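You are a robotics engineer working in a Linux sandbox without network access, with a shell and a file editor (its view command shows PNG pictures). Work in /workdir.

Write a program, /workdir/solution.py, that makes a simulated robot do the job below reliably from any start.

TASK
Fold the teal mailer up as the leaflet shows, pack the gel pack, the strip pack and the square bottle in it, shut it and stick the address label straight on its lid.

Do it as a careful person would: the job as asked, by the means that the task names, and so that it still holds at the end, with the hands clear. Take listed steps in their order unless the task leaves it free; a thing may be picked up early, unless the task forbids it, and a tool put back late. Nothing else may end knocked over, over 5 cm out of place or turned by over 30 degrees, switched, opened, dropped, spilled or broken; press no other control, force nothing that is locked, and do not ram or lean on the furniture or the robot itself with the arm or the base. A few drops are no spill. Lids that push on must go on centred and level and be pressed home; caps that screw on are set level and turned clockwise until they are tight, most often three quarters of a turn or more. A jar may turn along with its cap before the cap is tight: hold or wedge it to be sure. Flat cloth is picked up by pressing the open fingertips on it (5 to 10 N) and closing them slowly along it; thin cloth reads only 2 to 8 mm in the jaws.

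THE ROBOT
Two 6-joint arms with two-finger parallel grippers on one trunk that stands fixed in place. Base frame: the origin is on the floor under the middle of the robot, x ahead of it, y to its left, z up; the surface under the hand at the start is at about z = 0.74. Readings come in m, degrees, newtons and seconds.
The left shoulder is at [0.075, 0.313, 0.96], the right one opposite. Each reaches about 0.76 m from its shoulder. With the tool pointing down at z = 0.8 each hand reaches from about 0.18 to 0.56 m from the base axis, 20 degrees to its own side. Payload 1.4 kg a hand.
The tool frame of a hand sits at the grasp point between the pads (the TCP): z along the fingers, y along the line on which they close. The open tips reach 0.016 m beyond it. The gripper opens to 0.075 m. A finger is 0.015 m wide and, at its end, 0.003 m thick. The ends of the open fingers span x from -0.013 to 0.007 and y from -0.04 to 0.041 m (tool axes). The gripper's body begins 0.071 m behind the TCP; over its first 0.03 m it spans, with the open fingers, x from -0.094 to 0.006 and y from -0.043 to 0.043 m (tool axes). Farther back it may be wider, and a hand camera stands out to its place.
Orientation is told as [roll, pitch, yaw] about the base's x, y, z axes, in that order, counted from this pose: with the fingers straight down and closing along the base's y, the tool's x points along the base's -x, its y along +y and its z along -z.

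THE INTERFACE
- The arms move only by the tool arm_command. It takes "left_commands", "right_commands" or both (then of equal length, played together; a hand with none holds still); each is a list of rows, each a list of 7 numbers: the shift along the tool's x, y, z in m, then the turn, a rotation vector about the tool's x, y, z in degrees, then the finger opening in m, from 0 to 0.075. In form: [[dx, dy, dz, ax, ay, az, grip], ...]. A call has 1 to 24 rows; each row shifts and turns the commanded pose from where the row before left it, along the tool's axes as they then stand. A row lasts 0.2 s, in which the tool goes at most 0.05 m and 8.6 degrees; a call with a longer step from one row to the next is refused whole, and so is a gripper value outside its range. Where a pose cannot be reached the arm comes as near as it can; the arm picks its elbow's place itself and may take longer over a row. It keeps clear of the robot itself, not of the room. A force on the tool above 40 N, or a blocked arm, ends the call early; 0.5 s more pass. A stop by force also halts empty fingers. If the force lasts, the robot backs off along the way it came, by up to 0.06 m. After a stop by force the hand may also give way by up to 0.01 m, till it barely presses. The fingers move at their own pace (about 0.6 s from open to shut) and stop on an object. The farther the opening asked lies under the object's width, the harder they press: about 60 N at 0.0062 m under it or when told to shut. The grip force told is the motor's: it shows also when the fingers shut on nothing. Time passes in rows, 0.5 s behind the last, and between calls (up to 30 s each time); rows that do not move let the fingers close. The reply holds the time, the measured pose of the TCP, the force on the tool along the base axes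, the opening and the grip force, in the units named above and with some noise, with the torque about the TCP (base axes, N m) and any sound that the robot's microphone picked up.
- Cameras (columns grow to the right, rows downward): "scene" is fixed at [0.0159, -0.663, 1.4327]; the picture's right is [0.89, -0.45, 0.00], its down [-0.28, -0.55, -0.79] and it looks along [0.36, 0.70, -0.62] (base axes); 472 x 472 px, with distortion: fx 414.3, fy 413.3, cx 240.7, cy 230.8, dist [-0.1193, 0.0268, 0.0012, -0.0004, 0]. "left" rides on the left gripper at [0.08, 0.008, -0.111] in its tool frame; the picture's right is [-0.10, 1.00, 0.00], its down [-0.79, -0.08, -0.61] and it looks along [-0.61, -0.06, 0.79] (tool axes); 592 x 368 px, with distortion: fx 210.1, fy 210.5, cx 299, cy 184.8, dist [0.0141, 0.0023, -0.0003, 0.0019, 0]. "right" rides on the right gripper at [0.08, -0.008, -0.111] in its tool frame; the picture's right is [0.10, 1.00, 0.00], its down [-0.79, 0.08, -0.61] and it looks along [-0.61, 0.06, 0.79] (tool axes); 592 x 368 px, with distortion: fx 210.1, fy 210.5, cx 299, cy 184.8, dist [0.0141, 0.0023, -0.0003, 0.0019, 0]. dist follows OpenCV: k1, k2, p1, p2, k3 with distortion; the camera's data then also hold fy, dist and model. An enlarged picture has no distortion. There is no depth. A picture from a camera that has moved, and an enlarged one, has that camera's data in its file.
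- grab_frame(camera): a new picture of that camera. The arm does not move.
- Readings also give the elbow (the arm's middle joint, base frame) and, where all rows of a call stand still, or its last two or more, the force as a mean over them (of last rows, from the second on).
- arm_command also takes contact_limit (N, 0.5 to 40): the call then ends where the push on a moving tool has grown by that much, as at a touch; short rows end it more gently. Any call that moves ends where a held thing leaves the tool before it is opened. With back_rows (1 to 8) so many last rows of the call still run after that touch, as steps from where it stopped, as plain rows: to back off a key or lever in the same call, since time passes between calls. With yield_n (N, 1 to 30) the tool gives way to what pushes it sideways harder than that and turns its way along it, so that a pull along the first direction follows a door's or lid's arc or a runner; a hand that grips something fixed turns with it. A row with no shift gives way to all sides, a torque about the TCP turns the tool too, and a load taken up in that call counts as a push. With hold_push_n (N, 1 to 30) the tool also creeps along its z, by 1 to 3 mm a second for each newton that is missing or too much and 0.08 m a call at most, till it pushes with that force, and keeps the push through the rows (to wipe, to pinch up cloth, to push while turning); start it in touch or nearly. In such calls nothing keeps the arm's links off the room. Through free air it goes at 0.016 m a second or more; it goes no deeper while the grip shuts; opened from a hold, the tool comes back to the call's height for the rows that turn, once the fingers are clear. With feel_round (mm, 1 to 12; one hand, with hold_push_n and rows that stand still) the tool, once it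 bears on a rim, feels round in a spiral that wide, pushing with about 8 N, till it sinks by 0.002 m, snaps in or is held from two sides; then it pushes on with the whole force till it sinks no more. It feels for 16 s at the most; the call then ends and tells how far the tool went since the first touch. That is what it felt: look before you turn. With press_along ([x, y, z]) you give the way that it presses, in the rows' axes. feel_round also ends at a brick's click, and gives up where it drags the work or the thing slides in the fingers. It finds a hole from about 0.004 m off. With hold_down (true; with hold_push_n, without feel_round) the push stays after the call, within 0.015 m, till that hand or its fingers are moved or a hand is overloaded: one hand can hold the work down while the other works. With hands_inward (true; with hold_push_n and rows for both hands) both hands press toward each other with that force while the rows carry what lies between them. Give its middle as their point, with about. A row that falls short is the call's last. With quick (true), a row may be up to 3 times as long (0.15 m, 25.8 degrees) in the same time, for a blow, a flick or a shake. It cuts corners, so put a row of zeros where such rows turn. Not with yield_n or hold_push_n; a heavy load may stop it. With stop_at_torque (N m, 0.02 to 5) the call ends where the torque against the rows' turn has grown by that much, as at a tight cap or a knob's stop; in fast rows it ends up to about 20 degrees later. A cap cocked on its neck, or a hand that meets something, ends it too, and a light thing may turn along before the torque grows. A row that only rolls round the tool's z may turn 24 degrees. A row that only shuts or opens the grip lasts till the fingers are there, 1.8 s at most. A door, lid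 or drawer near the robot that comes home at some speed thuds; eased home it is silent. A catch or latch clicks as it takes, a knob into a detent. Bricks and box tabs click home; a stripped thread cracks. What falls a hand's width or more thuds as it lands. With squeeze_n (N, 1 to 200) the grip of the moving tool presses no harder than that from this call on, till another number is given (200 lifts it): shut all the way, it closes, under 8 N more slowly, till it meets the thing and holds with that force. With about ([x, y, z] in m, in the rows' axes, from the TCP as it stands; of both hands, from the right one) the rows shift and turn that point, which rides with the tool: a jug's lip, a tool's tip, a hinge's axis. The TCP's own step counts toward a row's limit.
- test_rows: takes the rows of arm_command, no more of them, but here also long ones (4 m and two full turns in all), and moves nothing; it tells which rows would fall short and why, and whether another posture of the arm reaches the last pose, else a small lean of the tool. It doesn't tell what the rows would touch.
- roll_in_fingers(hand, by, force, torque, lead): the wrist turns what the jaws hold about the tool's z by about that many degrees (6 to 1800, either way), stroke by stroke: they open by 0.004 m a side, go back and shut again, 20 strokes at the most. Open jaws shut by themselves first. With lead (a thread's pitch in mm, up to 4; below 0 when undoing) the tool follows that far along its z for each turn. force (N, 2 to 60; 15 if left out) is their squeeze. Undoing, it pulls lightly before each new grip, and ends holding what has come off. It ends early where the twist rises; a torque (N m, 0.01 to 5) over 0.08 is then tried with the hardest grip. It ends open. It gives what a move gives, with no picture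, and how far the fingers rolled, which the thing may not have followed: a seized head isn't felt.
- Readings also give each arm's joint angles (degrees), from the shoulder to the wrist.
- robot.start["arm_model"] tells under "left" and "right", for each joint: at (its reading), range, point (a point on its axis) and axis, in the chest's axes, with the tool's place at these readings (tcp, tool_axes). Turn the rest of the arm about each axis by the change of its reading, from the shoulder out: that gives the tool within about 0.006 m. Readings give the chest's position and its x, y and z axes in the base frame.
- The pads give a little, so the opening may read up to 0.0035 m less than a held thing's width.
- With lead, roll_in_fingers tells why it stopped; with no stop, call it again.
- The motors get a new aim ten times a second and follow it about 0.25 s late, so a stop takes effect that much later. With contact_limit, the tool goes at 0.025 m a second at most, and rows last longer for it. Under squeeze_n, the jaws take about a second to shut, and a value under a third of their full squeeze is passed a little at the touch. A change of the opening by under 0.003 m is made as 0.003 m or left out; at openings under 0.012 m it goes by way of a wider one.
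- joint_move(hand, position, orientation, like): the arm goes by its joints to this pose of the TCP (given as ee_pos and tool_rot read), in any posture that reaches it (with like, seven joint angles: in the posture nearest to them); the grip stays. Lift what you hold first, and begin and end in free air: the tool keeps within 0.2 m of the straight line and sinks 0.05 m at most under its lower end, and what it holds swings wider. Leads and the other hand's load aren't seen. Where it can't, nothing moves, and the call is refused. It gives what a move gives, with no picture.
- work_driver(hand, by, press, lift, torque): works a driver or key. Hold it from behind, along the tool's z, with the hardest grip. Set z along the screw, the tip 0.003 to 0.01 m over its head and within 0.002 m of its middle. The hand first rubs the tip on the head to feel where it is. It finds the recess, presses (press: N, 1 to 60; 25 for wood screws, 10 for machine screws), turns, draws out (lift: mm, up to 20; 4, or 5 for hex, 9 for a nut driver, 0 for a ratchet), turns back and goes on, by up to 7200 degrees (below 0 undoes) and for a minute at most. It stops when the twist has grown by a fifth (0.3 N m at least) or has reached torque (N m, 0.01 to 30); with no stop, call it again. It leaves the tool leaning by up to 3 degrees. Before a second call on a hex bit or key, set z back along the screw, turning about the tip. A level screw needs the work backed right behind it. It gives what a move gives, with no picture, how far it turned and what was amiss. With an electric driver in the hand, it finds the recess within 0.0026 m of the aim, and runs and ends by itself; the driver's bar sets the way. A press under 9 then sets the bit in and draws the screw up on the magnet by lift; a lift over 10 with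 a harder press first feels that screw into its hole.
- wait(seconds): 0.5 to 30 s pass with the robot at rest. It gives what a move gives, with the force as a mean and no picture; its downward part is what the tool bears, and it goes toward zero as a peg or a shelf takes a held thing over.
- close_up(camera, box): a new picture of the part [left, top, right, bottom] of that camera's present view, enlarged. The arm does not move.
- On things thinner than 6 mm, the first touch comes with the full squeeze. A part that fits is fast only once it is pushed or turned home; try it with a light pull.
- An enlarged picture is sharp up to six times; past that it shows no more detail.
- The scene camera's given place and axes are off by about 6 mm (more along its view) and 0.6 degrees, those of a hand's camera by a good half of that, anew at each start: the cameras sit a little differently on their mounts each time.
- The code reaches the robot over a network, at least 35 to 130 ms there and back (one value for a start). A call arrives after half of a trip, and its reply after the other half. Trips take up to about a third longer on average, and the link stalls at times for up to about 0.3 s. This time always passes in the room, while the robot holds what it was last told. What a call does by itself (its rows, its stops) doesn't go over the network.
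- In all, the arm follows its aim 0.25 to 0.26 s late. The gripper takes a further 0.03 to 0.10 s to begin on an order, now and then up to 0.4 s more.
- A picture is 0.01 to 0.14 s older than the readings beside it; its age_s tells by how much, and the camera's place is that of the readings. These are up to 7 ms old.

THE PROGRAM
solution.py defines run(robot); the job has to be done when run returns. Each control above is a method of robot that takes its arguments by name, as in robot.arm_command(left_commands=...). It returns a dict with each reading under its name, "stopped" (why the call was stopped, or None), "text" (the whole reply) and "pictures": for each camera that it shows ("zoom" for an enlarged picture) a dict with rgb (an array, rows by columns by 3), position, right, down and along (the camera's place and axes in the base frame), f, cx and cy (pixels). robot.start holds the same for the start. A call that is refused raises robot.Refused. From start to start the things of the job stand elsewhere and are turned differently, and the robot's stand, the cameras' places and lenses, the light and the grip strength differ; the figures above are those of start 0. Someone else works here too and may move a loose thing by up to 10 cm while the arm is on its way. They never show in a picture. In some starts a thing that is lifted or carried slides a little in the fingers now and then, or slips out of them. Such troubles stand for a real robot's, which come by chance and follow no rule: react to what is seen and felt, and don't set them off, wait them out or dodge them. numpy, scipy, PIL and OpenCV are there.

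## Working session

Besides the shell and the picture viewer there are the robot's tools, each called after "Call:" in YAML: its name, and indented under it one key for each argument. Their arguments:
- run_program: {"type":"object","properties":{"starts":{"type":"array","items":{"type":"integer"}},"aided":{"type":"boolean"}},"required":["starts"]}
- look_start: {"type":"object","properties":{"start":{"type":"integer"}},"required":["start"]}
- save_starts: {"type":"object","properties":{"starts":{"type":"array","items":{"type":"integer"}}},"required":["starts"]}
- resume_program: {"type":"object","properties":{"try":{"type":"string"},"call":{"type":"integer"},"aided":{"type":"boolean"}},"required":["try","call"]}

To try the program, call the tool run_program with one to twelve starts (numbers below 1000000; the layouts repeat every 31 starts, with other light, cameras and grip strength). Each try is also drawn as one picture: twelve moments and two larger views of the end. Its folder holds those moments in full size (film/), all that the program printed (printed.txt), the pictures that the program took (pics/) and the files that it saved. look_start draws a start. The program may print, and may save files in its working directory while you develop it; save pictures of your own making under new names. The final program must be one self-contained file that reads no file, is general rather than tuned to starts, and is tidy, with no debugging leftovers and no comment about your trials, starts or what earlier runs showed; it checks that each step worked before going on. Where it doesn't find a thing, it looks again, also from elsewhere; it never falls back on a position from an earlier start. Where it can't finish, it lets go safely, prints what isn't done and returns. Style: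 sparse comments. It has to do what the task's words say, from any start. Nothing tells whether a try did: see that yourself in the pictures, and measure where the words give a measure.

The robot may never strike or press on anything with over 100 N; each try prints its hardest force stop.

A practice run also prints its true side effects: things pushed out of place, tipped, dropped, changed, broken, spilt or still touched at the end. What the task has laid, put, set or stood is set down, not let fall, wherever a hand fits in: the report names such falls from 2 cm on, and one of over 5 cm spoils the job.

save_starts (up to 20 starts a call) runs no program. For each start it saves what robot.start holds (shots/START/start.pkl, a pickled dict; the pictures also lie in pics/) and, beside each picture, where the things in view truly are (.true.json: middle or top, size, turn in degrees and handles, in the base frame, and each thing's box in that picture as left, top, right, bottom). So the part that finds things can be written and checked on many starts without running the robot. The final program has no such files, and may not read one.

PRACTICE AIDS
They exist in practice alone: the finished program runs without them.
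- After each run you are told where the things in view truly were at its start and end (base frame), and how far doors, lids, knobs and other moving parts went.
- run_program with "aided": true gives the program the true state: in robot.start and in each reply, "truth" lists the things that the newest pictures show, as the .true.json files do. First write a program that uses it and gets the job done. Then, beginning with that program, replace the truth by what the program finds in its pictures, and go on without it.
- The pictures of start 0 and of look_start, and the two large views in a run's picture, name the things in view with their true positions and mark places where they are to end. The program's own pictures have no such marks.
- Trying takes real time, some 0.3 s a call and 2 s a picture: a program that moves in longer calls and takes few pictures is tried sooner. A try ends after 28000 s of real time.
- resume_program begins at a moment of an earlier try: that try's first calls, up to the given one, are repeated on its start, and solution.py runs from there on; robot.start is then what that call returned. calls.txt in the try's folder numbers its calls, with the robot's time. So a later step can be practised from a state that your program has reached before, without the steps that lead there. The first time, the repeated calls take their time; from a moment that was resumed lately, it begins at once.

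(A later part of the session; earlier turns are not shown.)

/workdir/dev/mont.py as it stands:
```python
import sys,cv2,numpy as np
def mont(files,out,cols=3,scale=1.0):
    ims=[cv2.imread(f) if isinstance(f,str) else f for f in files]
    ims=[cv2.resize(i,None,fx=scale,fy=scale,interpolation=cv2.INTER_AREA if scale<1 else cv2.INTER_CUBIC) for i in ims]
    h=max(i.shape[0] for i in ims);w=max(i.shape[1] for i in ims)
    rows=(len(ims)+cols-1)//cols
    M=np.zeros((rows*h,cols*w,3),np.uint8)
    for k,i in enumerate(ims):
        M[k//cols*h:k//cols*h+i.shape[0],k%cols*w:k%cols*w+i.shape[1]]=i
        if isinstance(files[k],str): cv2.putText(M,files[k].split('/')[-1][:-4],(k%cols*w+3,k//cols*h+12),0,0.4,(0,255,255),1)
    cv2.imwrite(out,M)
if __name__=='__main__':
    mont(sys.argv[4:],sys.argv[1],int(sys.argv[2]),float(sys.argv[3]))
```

```bash
cd /workdir && cat src/d_sight.py dev/devtools.py exp/e52.py exp/e53.py dev/build.py | cut -c1-200
```

```text
# ---------------------------------------------------------------- seeing

CELL = 4.0
GRID = np.dstack(np.meshgrid(np.arange(-150, 1100, CELL), np.arange(-750, 750, CELL), TABLE, indexing='ij'))


def stencil(outlines, yaw):
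    size = int(np.linalg.norm(np.vstack(outlines)[:, :2], axis=1).max() / CELL) + 2
    out = np.zeros((2 * size + 1, 2 * size + 1), 'f4')
    for outline in outlines:
        corners = (outline @ turn(Z * yaw).T)[:, 1::-1] / CELL + size
        cv2.fillConvexPoly(out, cv2.convexHull(np.round(corners).astype('i4')), 1)
    return out


def mean_under(layer, mask):
    return cv2.filter2D(layer.astype('f4'), -1, mask / mask.sum(), borderType=cv2.BORDER_CONSTANT)


def best_place(scores, step):
    """The best score and its place, where scores(yaw) rates each cell of the grid."""
    score, (j, i), yaw = max((*cv2.minMaxLoc(scores(yaw))[1::2], yaw) for yaw in range(0, 360, step))
    return score, flat(*GRID[i, j, :2], yaw)


def given_pose(picture):
    u, _, v = np.linalg.svd(np.array([picture['right'], picture['down'], picture['along']]).T)
    return pose(np.array(picture['position']) * 1000, u @ v)


def sample(image, uv):
    uv = np.clip(uv, -50, 5000).astype('f4')
    grid = uv if uv.ndim == 3 else uv[None]
    out = cv2.remap(image, grid[..., 0], grid[..., 1], cv2.INTER_LINEAR, borderMode=cv2.BORDER_REPLICATE)
    return out if uv.ndim == 3 else out[0]


class Shot:
    def __init__(self, camera, picture, body):
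        self.camera, self.picture = camera, picture
        self.rgb = np.asarray(picture['rgb'], 'f4')
        r, g, b = cv2.split(self.rgb)
        self.teal = g - r - np.maximum(0, b - g)
        self.light = (r + g + b) / 3
        self.card = (cv2.blur(self.teal, (3, 3)) > 0.2 * cv2.blur(g, (3, 3)) + 3).astype('f4')
        self.vote = self.card - ((r > 1.1 * b) & (self.light > 80))
        self.given = given_pose(picture)
        self.hands = {arm.name: (arm.read, arm.width) for arm in (body.left, body.right)}
        self.T = self.given

    def project(self, points, T=None):
        c = self.picture
        d = apply(inv(self.T if T is None else T), points)
        z = np.maximum(d[..., 2], 1)
        x, y = d[..., 0] / z, d[..., 1] / z
        k1, k2, p1, p2, _ = c.get('dist', [0] * 5)
        r2 = np.minimum(x * x + y * y, 3.5)
        g = 1 + k1 * r2 + k2 * r2 * r2
        return np.stack([c['f'] * (x * g + 2 * p1 * x * y + p2 * (r2 + 2 * np.minimum(x * x, 4))) + c['cx'],
                         c.get('fy', c['f']) * (y * g + p1 * (r2 + 2 * np.minimum(y * y, 4)) + 2 * p2 * x * y)
                         + c['cy']], -1)

    def rays(self, uv):
        c = self.picture
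        K = np.array([[c['f'], 0, c['cx']], [0, c.get('fy', c['f']), c['cy']], [0, 0, 1]])
        xy = cv2.undistortPoints(np.asarray(uv, float).reshape(-1, 1, 2), K, np.array(c.get('dist', [0.0] * 5)))[:, 0]
        return np.c_[xy, np.ones(len(xy))] @ self.T[:3, :3].T

    def on_level(self, uv, z):
        d = self.rays(uv)
        return self.T[:3, 3] + d * ((z - self.T[2, 3]) / d[:, 2:])

    def overlap(self, place, folds):
        """How well the mailer, placed and folded like this, would cover the teal in the picture and not the table."""
        mask = np.zeros(self.teal.shape, 'u1')
        for name, T in frames(folds).items():
            corners = apply(place @ T, PANELS[name][3])
            if apply(inv(self.T), corners)[:, 2].min() > 20:
                cv2.fillConvexPoly(mask, np.round(self.project(corners)).astype('i4'), 1)
        return (self.vote * mask).sum() / max(self.card.sum(), 0.05 * mask.size)

    def within(self, uv, border=4):
        h, w = self.teal.shape
        return (uv[..., 0] > border) & (uv[..., 0] < w - border) & (uv[..., 1] > border) & (uv[..., 1] < h - border)


def through_card(eye, points, placed, own):
    """Which points are hidden from the eye by another panel."""
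    hidden = np.zeros(len(points), bool)
    for k, name in enumerate(NAMES):
        back = inv(placed[k])
        e, p = apply(back, eye), apply(back, points)
        t = (HALF - e[2]) / (p[:, 2] - e[2] + 1e-9)
        hit = e[:2] + t[:, None] * (p - e)[:, :2]
        corners = PANELS[name][3][:, :2]
        along = unit(np.roll(corners, -1, 0) - corners)
        normal = np.c_[along[:, 1], -along[:, 0]]
        inside = (hit @ normal.T - (corners * normal).sum(1)).max(1) < 2
        hidden |= inside & (t > 0) & (t < 1) & (own != k)
    return hidden


class Sight:
    """Keeps one estimate of the joint offsets, the camera mounts, the mailer's place and its folds."""
    BIAS = {'left': slice(0, 6), 'right': slice(6, 12)}
    MOUNT = {'left': slice(12, 18), 'right': slice(18, 24), 'scene': slice(24, 30)}
    PLACE, FOLDS, SIZE = slice(30, 36), slice(36, 52), 52
    PLAY = vec(0.17, 0.1, 0.15, 0.2, 0.12, 0.25)

    def __init__(self, robot, body):
        self.robot, self.body = robot, body
        self.x = np.zeros(self.SIZE)
        spread = [1, 1, 1, 2, 2, 2.5] * 2 + [3, 3, 3, 0.4, 0.4, 0.4] * 2 + [7, 7, 12, 0.7, 0.7, 0.7] + [0.01] * 22
        self.P = np.diag(np.square(spread))
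        self.mount = {name: inv(getattr(body, name).read) @ given_pose(robot.start['pictures'][name]) for name in SIDE}

    def place_of(self, x):
        px, py, yaw, lift, *tilt = x[self.PLACE]
        return flat(px, py, yaw, TABLE + lift) @ pose(R=turn((*tilt, 0)))

    @property
    def place(self):
        return self.place_of(self.x)

    @property
    def folds(self):
        return dict(zip(CREASES, self.x[self.FOLDS]))

    def reset(self, i, value, spread):
        self.P[i, :] = self.P[:, i] = 0
        self.x[i], self.P[i, i] = value, spread ** 2

    def expect(self, name, angle, spread):
        self.reset(self.FOLDS.start + CREASES.index(name), angle, spread)

    def expect_place(self, T, spread):
        for k, (value, scale) in enumerate(((T[0, 3], 1), (T[1, 3], 1), (bearing(T[:, 0]), 0.5))):
            self.reset(self.PLACE.start + k, value, spread * scale)

    def camera_of(self, shot, x, play=0):
        m = x[self.MOUNT[shot.camera]]
        fix = pose(m[:3], turn(m[3:]))
        if shot.camera == 'scene':
            return shot.given @ fix
        hand = getattr(self.body, shot.camera).to_true(shot.hands[shot.camera][0], x[self.BIAS[shot.camera]] + play)
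        return hand @ self.mount[shot.camera] @ fix

    def shoot(self, camera, box=None):
        if box is None:
            picture = self.robot.grab_frame(camera=camera)['pictures'][camera]
        else:
            picture = self.robot.close_up(camera=camera, box=[int(v) for v in box])['pictures']['zoom']
        shot = Shot(camera, picture, self.body)
        shot.T = self.camera_of(shot, self.x)
        return shot

    def zoom(self, camera, points, margin=8):
        """An enlarged picture around these points."""
        whole = Shot(camera, self.robot.start['pictures'][camera], self.body)
        uv = whole.project(points, self.camera_of(whole, self.x))
        size = np.array(whole.teal.shape[::-1])
        low, high = np.clip(uv.min(0) - margin, 0, size), np.clip(uv.max(0) + margin, 0, size)
        span = size * max(((high - low) / size).max(), 0.17)
        if span[0] > 0.85 * size[0]:
            return self.shoot(camera)
        corner = np.clip((low + high - span) / 2, 0, size - span)
        return self.shoot(camera, [*corner, *(corner + span)])

    def hand_mask(self, shot, grow=5):
        mask = np.zeros(shot.teal.shape, 'u1')
        for name, (read, width) in shot.hands.items():
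            T = getattr(self.body, name).to_true(read)
            for k, part in enumerate(CASING + fingers(width)):
                points = apply(T, part)
                if (name != shot.camera or k not in (1, 2, 3)) and apply(inv(shot.T), points)[:, 2].min() > 5:
                    cv2.fillConvexPoly(mask, cv2.convexHull(np.clip(shot.project(points), -3e3, 3e3).astype('i4')), 1)
        return cv2.dilate(mask, np.ones((grow, grow), 'u1')).astype('f4')

    def keep(self, x, P):
        self.x, self.P = x[:self.SIZE].copy(), P[:self.SIZE, :self.SIZE].copy()
        for name in SIDE:
            getattr(self.body, name).bias = self.x[self.BIAS[name]].copy()

    def see_fingertips(self, arm):
        """Finds how the camera sits on its mount from the tips of the open fingers."""
        tips = np.array([(4.5, s * (arm.width / 2 + 1), 0) for s in (1, -1)])
        shot = self.zoom(arm.name, apply(arm.at, tips), 30)
        level = np.percentile(shot.rgb[..., 1], 70)
        dark = cv2.morphologyEx((cv2.blur(shot.rgb[..., 1], (3, 3)) < 0.6 * level).astype('u1'), cv2.MORPH_OPEN,
                                np.ones((5, 5), 'u1'))
        _, blobs = cv2.connectedComponents(dark)
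        seen = []
        for tip in tips:
            end, root = shot.project(apply(arm.at, [tip, tip + (-4, np.sign(tip[1]) * 3, -28)]))
            u, v = np.clip(root, 0, np.array(dark.shape[::-1]) - 1).astype(int)
            pixels = np.argwhere(blobs == blobs[v, u])[:, ::-1]
            reach = pixels @ unit(end - root)
            seen.append(pixels[reach > reach.max() - 3].mean(0) + 2 * unit(end - root))
            if not dark[v, u] or np.linalg.norm(seen[-1] - end) > 0.085 * shot.picture['f']:
                return False

        def miss(x):
            return (shot.project(apply(arm.to_true(arm.read, x[self.BIAS[arm.name]]), tips),
                                 self.camera_of(shot, x)) - seen).ravel() / 1.5

        J = np.array([(miss(self.x + d) - miss(self.x)) * 100 for d in np.eye(self.SIZE) / 100]).T
        S = np.linalg.inv(J @ self.P @ J.T + np.eye(4))
        if miss(self.x) @ S @ miss(self.x) > 25:
            return False
        gain = self.P @ J.T @ S
        self.keep(self.x - gain @ miss(self.x), self.P - gain @ J @ self.P)
        return True

    def find_blank(self, shots):
        """Searches the whole table for the flat blank; returns the share of it that was seen."""
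        votes = [sample(shot.vote, uv) * shot.within(uv) for shot in shots for uv in [shot.project(GRID)]]
        votes = sum(votes) / np.maximum(sum(map(abs, votes)), 1)
        outlines = [panel[3] for panel in PANELS.values()]
        score, place = best_place(lambda yaw: mean_under(votes, stencil(outlines, yaw)), 3)
        self.expect_place(place, 20)
        return score

    def panels_of(self, x):
        place = self.place_of(x)
        return np.array([place @ T for T in frames(dict(zip(CREASES, x[self.FOLDS]))).values()])

    def match_edges(self, shot, placed, reach):
        """Pairs visible points of the cut edges with edges in the picture."""
        eye = shot.T[:3, 3]
        T = placed[EDGE_PANEL]
        world = np.einsum('nij,nj->ni', T[:, :3, :3], EDGE_AT) + T[:, :3, 3]
        face = np.sign(((eye - world) * T[:, :3, 2]).sum(1))[:, None] * HALF
        local, world = EDGE_AT + face * Z, world + face * T[:, :3, 2]
        out = np.einsum('nij,nj->ni', T[:, :3, :3], EDGE_OUT)
        uv = shot.project(world)
        along = shot.project(world + np.cross(T[:, :3, 2], out)) - uv
        n = unit(np.c_[along[:, 1], -along[:, 0]])
        n *= np.sign(((shot.project(world + out) - uv) * n).sum(1))[:, None]
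        ok = shot.within(uv) & ~through_card(eye, world, placed, EDGE_PANEL) & (sample(shot.masked, uv) < 0.5)
        steps = np.arange(-reach, reach + 0.1, 0.5)
        line, d = uv[:, None] + n[:, None] * steps[:, None], n[:, None]
        drop = sample(shot.teal, line - d) - sample(shot.teal, line + d)
        fair = (sample(shot.card, line - 2.5 * d) > 0.5) & (sample(shot.card, line + 2.5 * d) < 0.5) \
            & (sample(shot.masked, line + 2 * d) < 0.5) & shot.within(line)
        k = (drop * fair * (1 - 0.4 * abs(steps) / reach)).argmax(1)
        peak = (drop * fair)[np.arange(len(k)), k]
        w = np.maximum(drop - peak[:, None] / 2, 0) * (abs(steps - steps[k][:, None]) < 2)
        found = uv + n * ((w * steps).sum(1) / (w.sum(1) + 1e-9))[:, None]
        shown = ok.sum()
        ok &= peak > 8
        return EDGE_PANEL[ok], local[ok], found[ok], n[ok], shown

    def fit(self, shots, reaches=(10, 7, 5, 3, 3)):
        """Fits the estimate to the pictures; returns the share of the visible outline that agrees."""
        size = self.SIZE + 6 * len(shots)
        x = prior = np.r_[self.x, np.zeros(size - self.SIZE)]
        weight = np.diag(np.r_[np.zeros(self.SIZE), np.tile(self.PLAY, len(shots)) ** -2.0])
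        weight[:self.SIZE, :self.SIZE] = np.linalg.inv(self.P)

        def cameras(x):
            return [self.camera_of(shot, x, play) for shot, play in zip(shots, x[self.SIZE:].reshape(-1, 6))]

        def misses(eyes, placed):
            out = []
            for shot, eye, (k, local, found, n, _) in zip(shots, eyes, pairs):
                world = np.einsum('nij,nj->ni', placed[k, :3, :3], local) + placed[k, :3, 3]
                out.append(((shot.project(world, eye) - found) * n).sum(1))
            return np.concatenate(out)

        for shot, eye in zip(shots, cameras(x)):
            shot.T = eye
            shot.masked = self.hand_mask(shot)
        for reach in reaches:
            eyes, placed = cameras(x), self.panels_of(x)
            for shot, eye in zip(shots, eyes):
                shot.T = eye
            pairs = [self.match_edges(shot, placed, reach) for shot in shots]
            r = misses(eyes, placed)
            J = np.array([(misses(eyes, self.panels_of(x + d)) if self.PLACE.start <= i < self.SIZE else
                           misses(cameras(x + d), placed)) - r for i, d in enumerate(np.eye(size) / 100)]).T * 100
            step = np.zeros(size)
            for scale in (reach, reach / 2, reach / 4, reach / 5):
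                w = 1 / (1 + ((r + J @ step) / scale) ** 2) / (0.6 * reach) ** 2
                H = weight + J.T @ (J * w[:, None])
                step = -np.linalg.solve(H, weight @ (x - prior) + J.T @ (w * r))
            x = x + step
        for shot, eye in zip(shots, cameras(x)):
            shot.T = eye
        share = (abs(r + J @ step) < 1.5).sum() / max(40, sum(pair[4] for pair in pairs))
        if share > 0.4:
            self.keep(x, np.linalg.inv(H))
        return share


import pickle, time, traceback
np.set_printoptions(precision=1, suppress=True, linewidth=200)
_LOG = open('log.txt', 'w')
class Spy:
    def __init__(self, robot):
        self.r = robot; self.start = robot.start; self.Refused = robot.Refused; self.n = 0; self.base = 0; self.truth = {}; self.last = robot.start
        self.take(robot.start)
    def take(self, r):
        self.fresh = {t['name']: t for t in r.get('truth', [])}
        self.truth.update(self.fresh)
    def __getattr__(self, name):
        def call(**k):
            self.n += 1
            r = getattr(self.r, name)(**k)
            self.take(r)
            if 'clock' in r: self.last = r
            odd = [l for l in r['text'].split('\n') if not l.startswith(('left_', 'right_', 'chest', 'clock', 'right joints', 'left joints')) and 'times; it has' not in l and 'stops so far' not in l a
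            if (odd or r['stopped']) and name not in ('grab_frame',): log('   !', name, (r['stopped'] or '')[:70], [o[:150] for o in odd if not o.startswith('stopped')])
            return r
        return call
SPY = None
def log(*a):
    a = [round(float(v), 2) if isinstance(v, (float, np.floating)) else v for v in a]
    print(f'[{SPY.n}]' if SPY else '', *a, file=_LOG, flush=True)
SHORT = {'teal mailer ' + k: v for k, v in {'front wall': 'front', 'back wall': 'back', 'lid': 'lid', 'tuck flap': 'flap'}.items()}
for _s, _n in ((1, 'right'), (-1, 'left')):
    for _k, _v in {'front ear': 'front ear', 'back ear': 'back ear', 'lid wing': 'wing', 'outer wall': 'outer', 'wall top': 'top', 'inner wall': 'inner'}.items():
        SHORT[f'teal mailer {_n} {_k}'] = (_v, _s)
def nm(n): return n if isinstance(n, str) else {'front ear': 'fe', 'back ear': 'be', 'wing': 'w', 'outer': 'o', 'top': 't', 'inner': 'i'}[n[0]] + 'LR'[n[1] > 0]
def true_folds(fresh=True): return {SHORT[k]: t['now'] for k, t in (SPY.fresh if fresh else SPY.truth).items() if k in SHORT}
def truth_line():
    m = SPY.truth.get('teal mailer')
    if not m: return ''
    return f"{m['centre']} {m['yaw']} t{m['tilt']} " + ' '.join(f'{nm(k)}={v:.0f}' for k, v in true_folds().items() if abs(v) > .5)
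def state(job, arm):
    B = inv(job.sight.place)
    return f"{arm.name[0]} at {apply(B, arm.at[:3, 3])} goal {apply(B, arm.goal[:3, 3])} F {B[:3, :3] @ arm.force} w {arm.width:.1f}"
def snap(job, tag, cams=('scene',), focus=None, arm=None):
    got = {}
    for cam in cams:
        if cam == 'scene':
            c, r = focus or ((0, 40, 40), 170)
            shot = job.sight.zoom('scene', apply(job.sight.place, vec(*c) + r * np.vstack([np.eye(3), -np.eye(3)]) * (1, 1, .6)), 0)
        else: shot = job.sight.shoot(cam)
        got.update(SPY.fresh)
        im = np.ascontiguousarray(shot.rgb[..., ::-1]).astype('u1')
        if cam != 'scene': im = np.ascontiguousarray(im[::-1, ::-1])
        cv2.imwrite(f's{SPY.n:03d}_{tag}.jpg', im)
    SPY.fresh = got
    log(tag, truth_line(), '|', state(job, arm) if arm else '')
def save(job, tag):
    d = {k: v for k, v in vars(job).items() if k not in ('robot', 'body', 'left', 'right', 'sight', 'cards', 'finder')}
    d = {k: ('Pinch', v.name, v.flip, v.along, v.radius, v.slant) if isinstance(v, Pinch) else v for k, v in d.items()}
    pickle.dump(dict(n=SPY.n + SPY.base, job=d, left=vars(job.left), right=vars(job.right), x=job.sight.x, P=job.sight.P, mount=job.sight.mount,
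                     pictures={c: {**p, 'rgb': np.asarray(p['rgb']).shape} for c, p in SPY.start['pictures'].items()}), open(f'state_{tag}.pkl', 'wb'))
    log('SAVED', tag)
def restore(blob):
    import base64
    r = SPY.wait(seconds=0.5)
    d = min((pickle.loads(base64.b64decode(b)) for b in blob), key=lambda d: sum(np.linalg.norm(Arm(n, r).read[:3, 3] - d[n]['read'][:3, 3]) for n in SIDE))
    SPY.base = d['n']
    SPY.start = {**r, 'pictures': {c: {**p, 'rgb': np.zeros(p['rgb'], 'u1')} for c, p in d['pictures'].items()}}
    job = Job(SPY)
    vars(job).update({k: Pinch(*v[1:]) if isinstance(v, tuple) and v[:1] == ('Pinch',) else v for k, v in d['job'].items()}); vars(job.left).update(d['left']); vars(job.right).update(d['right'])
    job.sight.mount = d['mount']; job.sight.keep(d['x'], d['P']); job.body.note(r)
    return job
def run(robot):
    global SPY
    SPY = Spy(robot); t0 = time.time()
    try:
        experiment(restore(BLOB) if BLOB else Job(SPY))
    except Exception:
        log(traceback.format_exc()); print('EXC')
    log('real', time.time() - t0, 'cpu', time.process_time())
import os
START = int(os.getcwd().split('start')[-1]) if 'start' in os.getcwd() else 0
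def ang(*names): f = true_folds(); return ','.join(f'{f[n]:.0f}' if n in f else '?' for n in names)
def tf(name): return true_folds(False).get(name, 0)
def sync(job, place=True, cam='scene'):
    """take the folds (and the place if it has moved) from the truth"""
    for k, v in true_folds(False).items(): job.sight.expect(k, v, 3)
    m = SPY.truth['teal mailer']; T = flat(m['centre'][0] * 1000, m['centre'][1] * 1000, m['yaw'])
    d = inv(job.sight.place) @ T
    if np.linalg.norm(d[:2, 3]) > 4 or abs(bearing(d[:, 0])) > 1.6: job.sight.expect_place(T, 3); log('moved', d[:2, 3], bearing(d[:, 0]))
def wrench(job, arm):
    q = inverse(arm.side, arm.read)[0]; given = inverse(arm.side, arm.sent)[0] - q
    tau = (given - FRICTION * arm.slack) * STIFFNESS
    W = np.array([rotvec(forward(arm.side, q + d) @ inv(forward(arm.side, q))) for d in np.eye(6) / 100]) * 100
    s = np.linalg.lstsq(np.c_[levers(arm.side, q), W * 100] / (STIFFNESS * FRICTION)[:, None], tau / (STIFFNESS * FRICTION), rcond=0.02)[0]
    B = job.sight.place[:3, :3].T
    return f"F{B @ s[:3]} M{(B @ s[3:] * 10).round()}cNm ft{(B @ SPY.last[arm.name + '_ft_torque'] * 100).round()} dR{B @ rotvec(arm.goal @ inv(arm.at))} dp{B @ (arm.goal - arm.at)[:3, 3]} w{arm.width
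def look(job, cam, spread=6):
    S = job.sight; shot = S.shoot(cam); old = S.place
    for k, v in true_folds(False).items(): S.expect(k, v, 2)
    S.expect_place(S.place, spread); r = S.fit([shot], (14, 10, 6, 4, 3)); d = inv(old) @ S.place
    log('look', cam, r, d[:3, 3], bearing(d[:, 0]))
def true_things(job, edge):
    job.edge = edge
    for n, size in (('gel pack', (90, 48, 17)), ('strip pack', (85, 36, 17)), ('square bottle', (85, 30, 30))):
        t = SPY.truth.get(n)
        if t: job.things[n] = solid(pose(np.array(t['centre']) * 1000, turn(Z * t['yaw'])), size)
    t = SPY.truth['address label']; T = pose(np.array(t['centre']) * 1000, turn(Z * t['yaw']))
    job.things['feeder'] = solid(T @ pose((0, 25, -37)), (120, 143, 75), 15)
def err(job):
    if 'teal mailer' not in SPY.truth: return ''
    m = SPY.truth['teal mailer']; d = inv(flat(m['centre'][0] * 1000, m['centre'][1] * 1000, m['yaw'])) @ job.sight.place
    f = job.sight.folds
    return f"err {d[:3, 3]} {bearing(d[:, 0]):.1f} " + ' '.join(f'{nm(k)}={v:.0f}({f[k] - v:+.0f})' for k, v in true_folds(False).items() if abs(v) > 3 or abs(f[k] - v) > 3)
def why(job, scenes):
    out = []; R = job.room(scenes); k = 0
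    for i, scene in enumerate(scenes):
        parts = job.obstacles({k: v for aim in scene.values() for k, v in aim.folds.items()})
        for arm, aim in scene.items():
            for c in np.nonzero(R[k] < job.ROOM * 0.6)[0]:
                what = ['reach', 'table', 'trunk', 'casing', 'finger', 'arms'][c]
                me = Posture(arm.side, aim.T, aim.grip)
                if c == 3: what += ':' + min((g, nm(n) if n in PANELS else str(n), w) for n, p in parts.items() for g, w in ((hand_gaps(aim.T, aim.grip, p)[0], ''), (me.link_gap(p), '*')))[1]
                if c == 4: what += ':' + min((hand_gaps(aim.T, aim.grip, p)[1], nm(n) if n in PANELS else str(n)) for n, p in parts.items() if n not in aim.touch)[1]
                if c == 0: what += str(inverse(arm.side, aim.T)[0].round())
                out.append(f'{i}{arm.name[0]}.{what}={R[k, c]:.0f}')
            k += 1
    return ' '.join(out[:8])
def off(name, place):
    t = SPY.truth.get(name)
    if place is None or not t: return ''
    return f"at {place[:3, 3] - Z * TABLE} off {place[:2, 3] - np.array(t['centre'][:2]) * 1000} {wrap(bearing(place[:, 0]) - t['yaw'], 360 if name == LABEL else 180):.1f}"
def keep_shots(job, tag, shots):
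    out = [dict(camera=s.camera, picture={**s.picture, 'rgb': cv2.imencode('.png', np.asarray(s.picture['rgb']))[1]}, hands=s.hands, T=s.T) for s in shots]
    pickle.dump(dict(shots=out, truth=dict(SPY.truth), x=job.sight.x, P=job.sight.P, mount=job.sight.mount), open(f'shots_{SPY.n:03d}_{tag}.pkl', 'wb'))
#END
def experiment(job):
    job.survey()
    save(job, 'cal')
    for name in sorted(SLOTS, key=lambda n: np.hypot(job.places[n][0, 3] - 60, job.places[n][1, 3] - 400)): job.set_aside(name)
    job.park(job.left)
    save(job, 'clear')
    job.fold_front()
    save(job, 'front')
    job.fold_back()
    save(job, 'back')
    job.fold_sides()
    job.fill()
    save(job, 'packed')
    job.close()
    job.park(job.right); job.park(job.left)
    snap(job, 'shut', ('scene', 'left', 'right'))
    save(job, 'shut')
def experiment(job):
    job.carry(job.left, job.sight.place)
    job.roll_side(1)
import sys,glob,base64,pickle
src=''.join(open(f).read() for f in sorted(glob.glob('src/*.py')))
blob=None
if len(sys.argv)>2:
    blob=[]
    for p in sys.argv[2:]:
        raw=open(p,'rb').read();blob.append(base64.b64encode(raw));print(p,'resume at call',pickle.loads(raw)['n'])
open('solution.py','w').write(src+open('dev/devtools.py').read()+f'\nBLOB={blob!r}\n'+open(sys.argv[1]).read())
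compile(open('solution.py').read(),'s','exec')
```

```bash
cd /workdir && cut -c1-230 runs/084_start9/log.txt | head -50; cat dev/ed.py dev/last.sh dev/part.sh dev/show.sh
```

```text
[4] look 0.46 [0. 0. 0.] err [ 6.5  5.1 -0. ] -0.8 lid=14(-5) feR=82(+7) front=92(-5) back=77(+5) beR=86(-1)
[7] look 0.42 [0. 0. 0.] err [ 6.4  4.1 -0. ] -0.8 lid=12(-5) feR=82(+7) front=92(-5) back=79(+5) beR=86(-1)
[10] look 0.39 [ 0. -1.  0.] err [ 6.4  4.1 -0. ] -0.8 lid=11(-9) feR=82(+7) front=92(-5) back=81(+7) beR=86(-1)
[12] look 0.39 [0. 0. 0.] err [ 6.3 -1.9 -0. ] -0.8 lid=11(-9) feR=82(+7) front=92(-5) back=81(+7) beR=86(-1)
[13] plan rolling [-3. 30.] [38. 36. 69. 13.  3. 50.] 0.28 3r.finger:wR=3
[18] under [0.368, 0.014, 0.742] -76.0 t0 iR=4 tR=5 beL=-1 lid=12 oR=7 back=80 feR=82 | r at [209.7  -4.7   5.6] goal [205.  -3.  10.] F [-1.7  0.3  0.5] w 0.0
[21] follow 40 -5.38 1.61 r at [143.3  -2.8  61.7] goal [147.8  -3.   58.9] F [-2.3  0.8 -2.4] w 42.2
[22] steer 50 0 [ 3.5 -0.9 -2.4] 0.99 [ 0.  -0.1 -0.2]
[28] steer 60 5 [ 1.4 -1.2 -1. ] 0.0 [ 0.  -1.8 -0. ]
[29] sixty [0.368, 0.014, 0.741] -76.0 t0 tR=47 iR=13 oR=90 feR=90 beR=91 beL=-1 lid=12 back=80 | r at [101.2  -1.8  64.5] goal [102.7  -3.   63.5] F [ 0.4 -1.2 -1.9] w 67.6
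[31] ridge [0.368, 0.014, 0.741] -76.0 t0 tR=48 iR=13 oR=90 feR=90 beR=91 beL=-1 lid=12 back=80 | r at [101.4  -0.9  62.4] goal [109.7  -3.   57.5] F [-0.3  0.2 -2.8] w 67.6
[33] ridge [0.368, 0.014, 0.741] -76.0 t0 tR=63 oR=89 iR=15 feR=89 beR=90 beL=-1 lid=12 back=80 | r at [101.5  -4.6  53.6] goal [109.7  -3.   51.5] F [ 0.1  0.5 -5.5] w 65.0
[35] ridge [0.368, 0.014, 0.741] -76.0 t0 tR=70 oR=88 feR=89 iR=20 beR=89 beL=-1 lid=12 back=80 | r at [101.3  -6.6  47.8] goal [108.7  -3.   46.5] F [-0.1  0.5 -7.8] w 65.0
[36] steer 70 0 [ 0.3 -1.3 -2.1] 0.87 [ 0.1  0.4 -0.1]
[37] seventy [0.368, 0.014, 0.741] -76.0 t0 tR=68 iR=16 oR=90 feR=90 beR=95 beL=-1 lid=12 front=88 | r at [80.8 -1.7 59.5] goal [81.1 -3.  57.4] F [ 0.2 -0.2  0.5] w 62.0
[40] follow 100 2.83 2.91 r at [81.9 -2.4 20. ] goal [87.5 -3.  19. ] F [ 1.1  0.5 -2.8] w 33.0
[41] rolled [0.368, 0.014, 0.742] -76.0 t0 iR=81 oR=88 feR=89 tR=71 beR=89 beL=-1 lid=12 front=88 | r at [81.9 -2.4 20. ] goal [87.5 -3.  19. ] F [ 1.1  0.5 -2.8] w 33.0
[43]    ! arm_command stopped in row 9 (right hand): the held thing left the tool; the comma []
[46] high [0.364, 0.012, 0.744] -77.0 t3 iR=108 oR=90 tR=66 feR=90 beR=90 beL=-1 lid=13 front=88 | r at [95.2 -8.1 32.8] goal [95. -3. 38.] F [ 1.1 -1.1  4.8] w 13.0
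[48] down [0.364, 0.011, 0.743] -77.0 t2 iR=114 oR=90 feR=90 tR=66 beR=90 beL=-1 lid=11 front=88 | r at [96.4 -5.  24.5] goal [95. -3. 22.] F [-0.1  3.4 -5.5] w 9.2
[52] open [0.364, 0.011, 0.742] -77.0 t0 feR=90 oR=90 iR=112 tR=63 beR=90 beL=-1 lid=9 front=88 back=81 | r at [ 93.3 -16.6  11.6] goal [ 94.  -20.    9.6] F [-0.5  1.2 -4. ] w 13.6
[54] high [0.364, 0.011, 0.746] -77.0 t5 feR=90 iR=112 oR=90 tR=61 beR=90 beL=-1 lid=9 front=88 | r at [ 94.1 -10.8  32.5] goal [95. -3. 38.] F [ 1.5 -1.3  5.9] w 13.8
[56] down [0.365, 0.011, 0.741] -76.0 t0 iR=116 oR=90 feR=90 tR=64 beR=90 beL=-1 lid=9 front=88 | r at [ 96.3 -10.8  26. ] goal [95. -3. 22.] F [-0.6  5.1 -8.2] w 9.0
[60] open [0.364, 0.011, 0.741] -76.0 t0 feR=90 iR=114 oR=90 tR=62 beR=90 beL=-1 lid=9 front=88 back=81 | r at [ 92.5 -18.   17.5] goal [ 93.  -21.   15.4] F [-0.7  0.7 -3.4] w 12.2
[62] high [0.365, 0.011, 0.745] -76.0 t4 feR=90 iR=113 oR=90 tR=62 beR=90 beL=-1 lid=10 front=88 | r at [ 96.  -12.2  30.4] goal [95. -3. 38.] F [ 1.  -0.6  5.1] w 12.6
[64] down [0.366, 0.011, 0.744] -76.0 t3 feR=90 iR=116 oR=90 tR=63 beR=90 beL=-1 lid=9 front=88 | r at [ 97.6 -10.7  27.1] goal [95. -3. 22.] F [ -0.7   6.3 -10.2] w 8.4
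[68] open [0.365, 0.011, 0.742] -76.0 t0 feR=90 iR=114 oR=90 tR=61 beR=90 beL=-1 lid=9 front=88 | r at [ 93.4 -14.3  24.6] goal [ 94.1 -18.6  21.2] F [-0.3  0.1 -1.8] w 12.2
[70] high [0.365, 0.011, 0.745] -76.0 t3 feR=90 iR=114 oR=90 tR=61 beR=90 beL=-1 lid=10 front=88 | r at [ 96.1 -11.9  31.2] goal [95. -3. 38.] F [ 1.  -0.5  4.7] w 12.4
[72] down [0.366, 0.011, 0.742] -76.0 t1 feR=90 iR=117 oR=90 tR=62 beR=90 beL=-1 lid=9 front=88 | r at [ 97.9 -11.3  27.1] goal [95. -3. 22.] F [ -0.7   6.4 -10.2] w 8.4
[76] open [0.366, 0.011, 0.742] -76.0 t0 feR=90 iR=112 oR=90 tR=60 beR=90 beL=-1 lid=9 front=88 | r at [ 93.2 -14.4  25.8] goal [ 95.2 -18.3  22.4] F [ 0.2 -0.3 -0.9] w 14.0
[78] high [0.366, 0.011, 0.742] -76.0 t1 feR=90 iR=112 oR=90 tR=60 beR=89 beL=-1 lid=10 front=88 | r at [ 95.5 -11.8  31.1] goal [95. -3. 38.] F [ 1.2 -1.   5.2] w 14.0
[80] down [0.366, 0.011, 0.741] -76.0 t0 feR=90 iR=118 oR=90 tR=62 beR=90 beL=-1 lid=9 front=88 | r at [ 96.9 -11.5  28.3] goal [95. -3. 22.] F [ -0.8   7.2 -11.6] w 8.8
[84] open [0.366, 0.011, 0.741] -76.0 t0 feR=90 iR=112 oR=90 tR=60 beR=90 beL=-1 lid=9 front=88 | r at [ 93.3 -12.9  28.8] goal [ 94.3 -16.6  25.5] F [ 0.2 -0.4 -0.6] w 14.0
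[89] press 3 0 r at [88.2  1.3 65.7] goal [90.  0. 62.] F [-0.   2.6 -7.5] w 0.0
[90] press 7 0 r at [86.8  0.3 64.7] goal [90.  0. 62.] F [  0.3   2.4 -10.8] w 0.0
[91] press 11 0 r at [83.9 -0.8 63. ] goal [90.  0. 62.] F [  1.    1.8 -13.6] w 0.0
[92] press 15 0 r at [82.1 -2.5 61.2] goal [90.  0. 62.] F [  1.6   1.6 -16.9] w 0.0
[94] pressed [0.366, 0.011, 0.742] -76.0 t0 iR=70 tR=39 feR=84 oR=52 beR=86 beL=-1 lid=9 back=81 | r at [88.  -2.5 78.1] goal [90. -0. 82.] F [ 1.5 -1.3  4.5] w 0.0
[97] steer 50 0 [ 9.9  3.3 -0.8] 0.0 [-0.  -1.2  2. ]
[98] steer 60 0 [0.2 1.4 1.1] 0.0 [-0.  -0.6  1.2]
[99] sixty [0.366, 0.011, 0.742] -76.0 t0 iR=70 tR=39 oR=73 feR=87 beR=86 beL=-1 lid=10 back=80 | r at [90.2 -4.3 61.8] goal [90.4 -3.  62.9] F [-0.5  0.1  0.7] w 62.0
[100] steer 70 0 [-2.3  0.9  2. ] 0.15 [-0.4  0.1  0.2]
[101] seventy [0.366, 0.011, 0.742] -76.0 t0 tR=39 iR=70 oR=88 feR=89 beR=89 beL=-1 lid=10 front=87 | r at [81.3 -3.9 59.2] goal [79.  -3.  61.2] F [-0.9  0.4 -0.7] w 53.2
[104] follow 100 0.58 1.23 r at [83.7 -5.  18.2] goal [87.5 -3.  19. ] F [ 1.1  0.3 -0.9] w 35.2
[105] rolled [0.365, 0.011, 0.742] -76.0 t0 iR=99 oR=88 feR=89 tR=53 beR=89 beL=-1 lid=10 front=87 back=80 | r at [83.7 -5.  18.2] goal [87.5 -3.  19. ] F [ 1.1  0.3 -0.9] w 35.2
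[108] high [0.365, 0.011, 0.742] -77.0 t1 iR=116 oR=90 tR=58 feR=90 beR=90 beL=-1 lid=11 front=87 | r at [94.9 -5.1 32.4] goal [95. -3. 38.] F [ 0.4 -2.1  4.6] w 12.4
[110] down [0.365, 0.011, 0.742] -76.0 t0 iR=120 oR=90 tR=60 feR=90 beR=90 beL=-1 lid=10 front=87 | r at [96.3 -4.7 29.6] goal [95. -3. 22.] F [ -1.2   5.6 -10.3] w 8.4
[114] open [0.365, 0.011, 0.742] -76.0 t0 iR=114 oR=90 tR=56 feR=90 beR=90 beL=-1 lid=10 front=87 | r at [93.2 -6.2 29.8] goal [ 94.5 -10.3  26.4] F [ 0.2 -0.4 -0.6] w 14.4
[116] high [0.365, 0.011, 0.742] -76.0 t0 iR=114 tR=57 oR=90 feR=90 beR=90 beL=-1 lid=10 front=87 | r at [94.7 -6.1 33.2] goal [95. -3. 38.] F [ 1.2 -2.   5.6] w 13.8
[118] down [0.365, 0.011, 0.741] -76.0 t0 iR=120 tR=60 oR=90 feR=90 beR=90 beL=-1 lid=10 front=87 | r at [96.3 -5.3 30.1] goal [95. -3. 22.] F [ -0.9   6.1 -10.4] w 8.4
def sub(p,a,b,cnt=1):
    s=open(p).read(); assert a in s,(p,a); open(p,'w').write(s.replace(a,b) if cnt==0 else s.replace(a,b,cnt))
def between(p,a,b,new):
    s=open(p).read(); i=s.index(a); j=s.index(b,i) if b else len(s); open(p,'w').write(s[:i]+new+s[j:])
A,B,M,R,D,E,F=('/workdir/src/'+n+'.py' for n in 'a_geom b_arm c_model c_room d_sight e_job f_fold'.split())
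G='/workdir/src/g_lid.py'
#!/bin/bash
# last.sh [n runs] [grep pattern]: compact logs of the newest runs
cd /workdir; date +%T; for d in $(ls -d runs/* | tail -${1:-1}); do echo == $d; grep -E "${2:-.}" $d/log.txt | grep -v "^  \|^Traceback" | sed -E 's/ (fe|be|w)[LR]=[-0-9]+(\([-+0-9]+\))?//g; s/\[0\.[0-9]+, [-0-9.]+, 0.7[0-9]+\] [-0-9.]+//; s/ +/ /g; s/\[ /[/g; s/\.([] ])/\1/g' | cut -c1-${W:-170}; done
#!/bin/bash
# part.sh run_start from-pattern [n lines]
cd /workdir; sed -n "/$2/,\$p" runs/$1/log.txt | grep -v "^  \|^Traceback" | head -${3:-40} | sed -E 's/ (fe|be|o|t|i)[LR]=(79|8[0-9]|9[0-9]|10[01])(\([-+][0-9]+\))?//g; s/ +/ /g; s/\[ /[/g; s/\.([] ])/\1/g' | cut -c1-${W:-200}
#!/bin/bash
# usage: show.sh [start] [cols] [scale] [glob]
cd /workdir; d=$(ls -d runs/*_start${1:-*} | sort | tail -1); echo $d; date +%T; sed -E 's/ (fe|be|o|t|i)[LR]=(79|8[0-9]|9[0-9]|10[01])//g; s/ +/ /g' $d/log.txt | cut -c1-${W:-260}
rm -f pics/m.png; ls $d/${4:-s*}.jpg >/dev/null 2>&1 && python3 dev/mont.py pics/m.png ${2:-5} ${3:-0.65} $d/${4:-s*}.jpg
```

```bash
cd /workdir && for s in 14 10 20 23; do echo == $s; grep -E "rolled|sixty|under|steer (50|60|70)|follow (40|100)|pressed" runs/081_start$s/log.txt | cut -c1-230; done
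```

```text
== 14
[207] under [0.446, -0.056, 0.742] -79.0 t0 iR=2 tR=2 beL=-1 lid=2 oR=5 back=89 oL=1 feR=83 | r at [209.8  -0.5   2.7] goal [205.   0.  10.] F [-1.   0.3  1.8] w 0.0
[210] follow 40 -5.31 1.62 r at [141.9  -1.1  59.5] goal [147.8   0.   58.9] F [-1.8  0.5 -1.2] w 42.1
[211] steer 50 0 [4.4 0.7 0.2] 0.57 [-0.  -0.5  0.7]
[213] steer 60 1 [-2.4 -0.9 -0.3] 3.18 [ 0.   1.1 -1.3]
[214] steer 70 0 [-0.8 -0.1  0.9] 2.86 [-0.2  0.3 -0.6]
[217] follow 100 0.76 2.68 r at [81.7 -1.5 17.7] goal [87.5  0.  19. ] F [ 1.2  0.9 -3.4] w 34.6
[218] rolled [0.445, -0.056, 0.741] -79.0 t0 iR=52 feR=90 oR=90 tR=99 beR=90 beL=-1 lid=2 front=88 back=89 | r at [81.7 -1.5 17.7] goal [87.5  0.  19. ] F [ 1.2  0.9 -3.4] w 34.6
[233] pressed [0.443, -0.058, 0.742] -79.0 t0 tR=81 iR=98 oR=90 feR=90 beL=-1 beR=90 lid=3 back=88 | r at [93.4 -3.3 78.8] goal [92.7 -0.  82. ] F [ 0.3 -0.8  3.2] w 0.0
[285] under [0.437, 0.011, 0.742] -102.0 t0 feR=90 tR=81 iR=99 oR=90 iL=4 beR=90 tL=4 oL=8 front=89 back=89 | l at [-208.6   -3.9    5.8] goal [-205.    -2.9   10. ] F [1.4 0.5 0.1] w 0.0
[288] follow 40 -6.07 1.23 l at [-142.2   -2.7   61.3] goal [-147.8   -2.9   58.9] F [ 1.6  0.8 -1.4] w 42.5
[289] steer 50 0 [-2.   1.4  0.9] 0.78 [ 0.  -0.1  0.4]
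[294] steer 60 4 [-2.4 -2.7 -2.6] 1.63 [ 0.  -0.2 -2.2]
[296] steer 70 1 [-1.1  2.6  1.7] 1.08 [ 0.4 -0.1 -0.9]
[299] follow 100 4.53 3.0 l at [-84.   -1.8  22.5] goal [-87.5  -2.9  19. ] F [-0.7  0.7 -4.2] w 33.8
[300] rolled [0.437, 0.01, 0.741] -102.0 t0 iL=49 oL=89 feR=90 tR=81 feL=90 iR=99 tL=98 oR=90 beL=89 beR=90 front=89 | l at [-84.   -1.8  22.5] goal [-87.5  -2.9  19. ] F [-0.7  0.7 -4.2] w 33.8
[315] pressed [0.435, 0.013, 0.741] -101.0 t0 feR=90 tR=82 iR=99 oR=90 tL=80 beR=90 iL=99 oL=90 feL=90 | l at [-97.   -2.8  80. ] goal [-96.6  -0.   82. ] F [-0.2 -0.8  2.4] w 0.0
[467] steer 50 0 [-1.1  0.7  1.5] 2.3 [-0.3 -0.2  0.3]
[488] steer 50 1 [ 0.3 -3.3 -0.5] 1.53 [ 1.1 -0.6  0.1]
== 10
[195] under [0.39, 0.022, 0.742] -74.0 t0 iR=3 tR=3 beL=-1 lid=2 oR=6 back=89 feR=82 | r at [210.1   0.7   2.3] goal [205.   -0.2  10. ] F [-1.4  0.6  1.2] w 0.0
[198] follow 40 -6.48 1.34 r at [141.7   0.7  61.4] goal [147.8  -0.2  58.9] F [-1.6  0.5 -1.8] w 42.0
[199] steer 50 0 [ 3.  -0.2 -0.7] 0.64 [-0.  -0.3  0.4]
[201] steer 60 1 [-0.3 -3.2 -2.3] 2.18 [ 0.  -0.2 -0.5]
[202] steer 70 0 [-0.1 -2.   1.3] 0.52 [-0.3 -1.2 -0.1]
[205] follow 100 3.74 3.21 r at [81.   3.3 20.6] goal [87.5 -0.2 19. ] F [ 1.4 -0.3 -1.9] w 34.9
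[206] rolled [0.39, 0.022, 0.741] -74.0 t0 feR=89 iR=50 oR=89 tR=98 beR=89 beL=-1 lid=2 front=88 back=89 | r at [81.   3.3 20.6] goal [87.5 -0.2 19. ] F [ 1.4 -0.3 -1.9] w 34.9
[220] pressed [0.385, 0.019, 0.742] -75.0 t0 tR=81 iR=98 oR=90 feR=90 beL=-1 beR=90 lid=1 back=90 | r at [93.6  1.1 80.5] goal [93.2 -0.  82. ] F [-0.1 -1.1  3. ] w 0.0
[274] under [0.392, -0.047, 0.742] -109.0 t0 tR=82 iR=99 feR=90 oR=90 iL=4 beR=90 tL=5 oL=9 front=90 | l at [-206.1   -6.1    7. ] goal [-205.    -4.3   10. ] F [0.7 0.5 0.7] w 0.0
[277] follow 40 -5.86 1.2 l at [-143.7   -2.8   63.3] goal [-147.8   -4.3   58.9] F [ 2.4  1.5 -2.3] w 42.1
[278] steer 50 0 [-2.3  2.4  0.7] 0.82 [-0.   0.2  0.1]
[284] steer 60 5 [-1.8 -1.8 -2.3] 0.92 [ 0.  -0.3 -2.8]
[285] steer 70 0 [3.2 1.  0.8] 1.77 [ 0.3  0.3 -1.2]
[288] follow 100 3.84 3.18 l at [-83.   -4.2  21.5] goal [-87.5  -4.3  19. ] F [-0.9  0.9 -4.2] w 34.7
[289] rolled [0.392, -0.048, 0.741] -109.0 t0 iL=50 tR=82 oL=89 feL=89 iR=99 feR=90 oR=90 tL=98 beL=89 beR=90 | l at [-83.   -4.2  21.5] goal [-87.5  -4.3  19. ] F [-0.9  0.9 -4.2] w 34.7
[303] pressed [0.391, -0.045, 0.742] -108.0 t0 tR=82 iR=99 feR=90 oR=90 tL=80 beR=90 iL=99 oL=90 feL=90 | l at [-97.2  -2.5  78.6] goal [-95.6  -0.   82. ] F [-0.2 -1.2  3.2] w 0.0
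[430] steer 50 0 [-1.9  2.9  0.5] 1.9 [-0.6 -0.3 -0.2]
[446] steer 50 0 [ 2.8 -1.6  0.6] 2.87 [ 1.  -0.5 -0.1]
== 20
[219] under [0.353, 0.027, 0.742] -78.0 t0 iR=2 tR=2 lid=1 beL=-1 oR=3 back=91 oL=1 feR=82 | r at [214.5  -2.2   4.3] goal [205.   -2.5  10. ] F [-3.7  1.1  0. ] w 0.0
[222] follow 40 -6.83 1.48 r at [142.1  -3.2  62.6] goal [147.8  -2.5  58.9] F [-3.   2.1 -2.8] w 42.2
[223] steer 50 0 [ 2.7 -0.9 -1.8] 0.91 [-0.  -0.1  0. ]
[225] steer 60 1 [-1.5 -2.9 -0.3] 2.87 [ 0.   0.1 -1.2]
[226] steer 70 0 [-1.4 -1.2  1.6] 1.33 [-0.3 -0.9 -0.4]
[229] follow 100 3.33 3.32 r at [80.3  1.7 19.9] goal [87.5 -2.5 19. ] F [ 1.6 -0.9 -0.5] w 34.7
[230] rolled [0.353, 0.027, 0.741] -78.0 t0 feR=89 iR=55 oR=89 tR=98 beR=89 lid=1 beL=-1 front=87 back=91 | r at [80.3  1.7 19.9] goal [87.5 -2.5 19. ] F [ 1.6 -0.9 -0.5] w 34.7
[244] pressed [0.349, 0.025, 0.741] -79.0 t0 tR=81 iR=98 oR=90 feR=90 beR=90 lid=1 beL=-1 back=91 | r at [90.1  1.7 84.7] goal [91. -0. 82.] F [-0.1 -0.6  1.4] w 0.0
[294] under [0.375, 0.027, 0.741] -97.0 t0 tR=81 feR=90 iR=100 oR=90 iL=4 beR=90 tL=5 oL=9 front=90 back=90 feL=90 | l at [-207.2   -5.6    6.7] goal [-205.    -4.9   10. ] F [1.1 0.4 0.5] w 0.0
[297] follow 40 -3.88 1.23 l at [-144.8   -4.7   61.3] goal [-147.8   -4.9   58.9] F [ 2.2  1.1 -2.3] w 41.8
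[298] steer 50 0 [-3.2  0.2 -1.2] 0.5 [-0.  -0.1  0.2]
[300] steer 60 1 [-0.1 -2.3 -1.1] 1.98 [-0.   0.3 -1. ]
[301] steer 70 0 [ 0.2 -1.1 -0.5] 2.01 [ 0.   0.  -0.5]
[304] follow 100 2.03 3.72 l at [-81.6  -4.4  19. ] goal [-87.5  -4.9  19. ] F [-1.2  0.3 -3. ] w 35.0
[305] rolled [0.375, 0.027, 0.741] -97.0 t0 iL=50 oL=89 tR=81 feL=89 feR=90 iR=100 oR=90 tL=98 beL=89 beR=90 front=90 | l at [-81.6  -4.4  19. ] goal [-87.5  -4.9  19. ] F [-1.2  0.3 -3. ] w 35.0
[319] pressed [0.372, 0.031, 0.741] -95.0 t0 tR=81 feR=90 iR=100 oR=90 tL=81 beR=90 wL=-1 iL=98 oL=90 feL=90 beL=90 | l at [-97.7   0.5  82.4] goal [-95.9  -0.   82. ] F [-0.4 -1.2  3. ] w 0.0
== 23
[222] under [0.349, 0.003, 0.742] -82.0 t0 iR=3 tR=4 beL=-1 lid=2 oR=4 back=88 feR=82 | r at [214.7   0.6   4.1] goal [205.    0.6  10. ] F [-3.9  0.7 -0.4] w 0.0
[225] follow 40 -4.96 1.58 r at [143.1  -2.6  60.7] goal [147.8   0.6  58.9] F [-2.8  1.6 -3.1] w 42.0
[226] steer 50 0 [ 3.1  2.7 -0.5] 1.2 [ 0.   0.5 -0.5]
[228] steer 60 1 [ 0.3 -0.8 -0.4] 3.34 [-0.   1.7 -2.9]
[229] steer 70 0 [-1.2  1.8  3.5] 0.96 [-0.4 -0.2 -1.2]
[232] follow 100 4.5 3.46 r at [79.4  2.8 20.9] goal [87.5  0.6 19. ] F [ 1.7 -0.6 -1.3] w 35.0
[233] rolled [0.349, 0.003, 0.741] -82.0 t0 feR=89 iR=50 oR=89 tR=98 beR=89 beL=-1 lid=2 front=87 back=88 | r at [79.4  2.8 20.9] goal [87.5  0.6 19. ] F [ 1.7 -0.6 -1.3] w 35.0
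[250] pressed [0.345, -0.001, 0.742] -83.0 t0 tR=80 beL=-1 iR=99 oR=90 lid=2 feR=90 beR=90 back=88 | r at [82.2 12.3 97.9] goal [88.9 -0.  82. ] F [ 0.2 -0.9 -2.6] w 0.0
[304] under [0.374, 0.021, 0.742] -97.0 t0 feR=90 tR=81 iR=100 iL=4 oR=90 beR=90 tL=4 oL=8 front=90 | l at [-207.1   -5.7    7. ] goal [-205.    -3.2   10. ] F [1.3 0.7 0.3] w 0.0
[307] follow 40 -4.34 1.27 l at [-144.7   -2.6   62.1] goal [-147.8   -3.2   58.9] F [ 2.8  1.5 -3. ] w 41.8
[308] steer 50 0 [-2.2  1.8 -0.6] 1.06 [ 0.   0.4 -0.4]
[311] steer 60 2 [-3.1 -2.3 -2.6] 2.02 [-0.   0.9 -2.3]
[312] steer 70 0 [ 2.2 -0.2  1.3] 1.76 [ 0.3  0.2 -1. ]
[315] follow 100 2.9 3.49 l at [-81.8  -2.9  20. ] goal [-87.5  -3.2  19. ] F [-1.2  0.5 -3.5] w 35.3
[316] rolled [0.374, 0.021, 0.741] -97.0 t0 iL=50 oL=90 feR=90 feL=90 tR=81 tL=99 iR=100 oR=90 beL=90 beR=90 | l at [-81.8  -2.9  20. ] goal [-87.5  -3.2  19. ] F [-1.2  0.5 -3.5] w 35.3
[330] pressed [0.372, 0.025, 0.742] -96.0 t0 feR=90 tR=81 iR=100 oR=90 tL=81 beR=90 iL=98 oL=90 wL=-1 feL=90 | l at [-98.   -2.3  79.5] goal [-96.3  -0.   82. ] F [-0.2 -1.3  3.8] w 0.0
```

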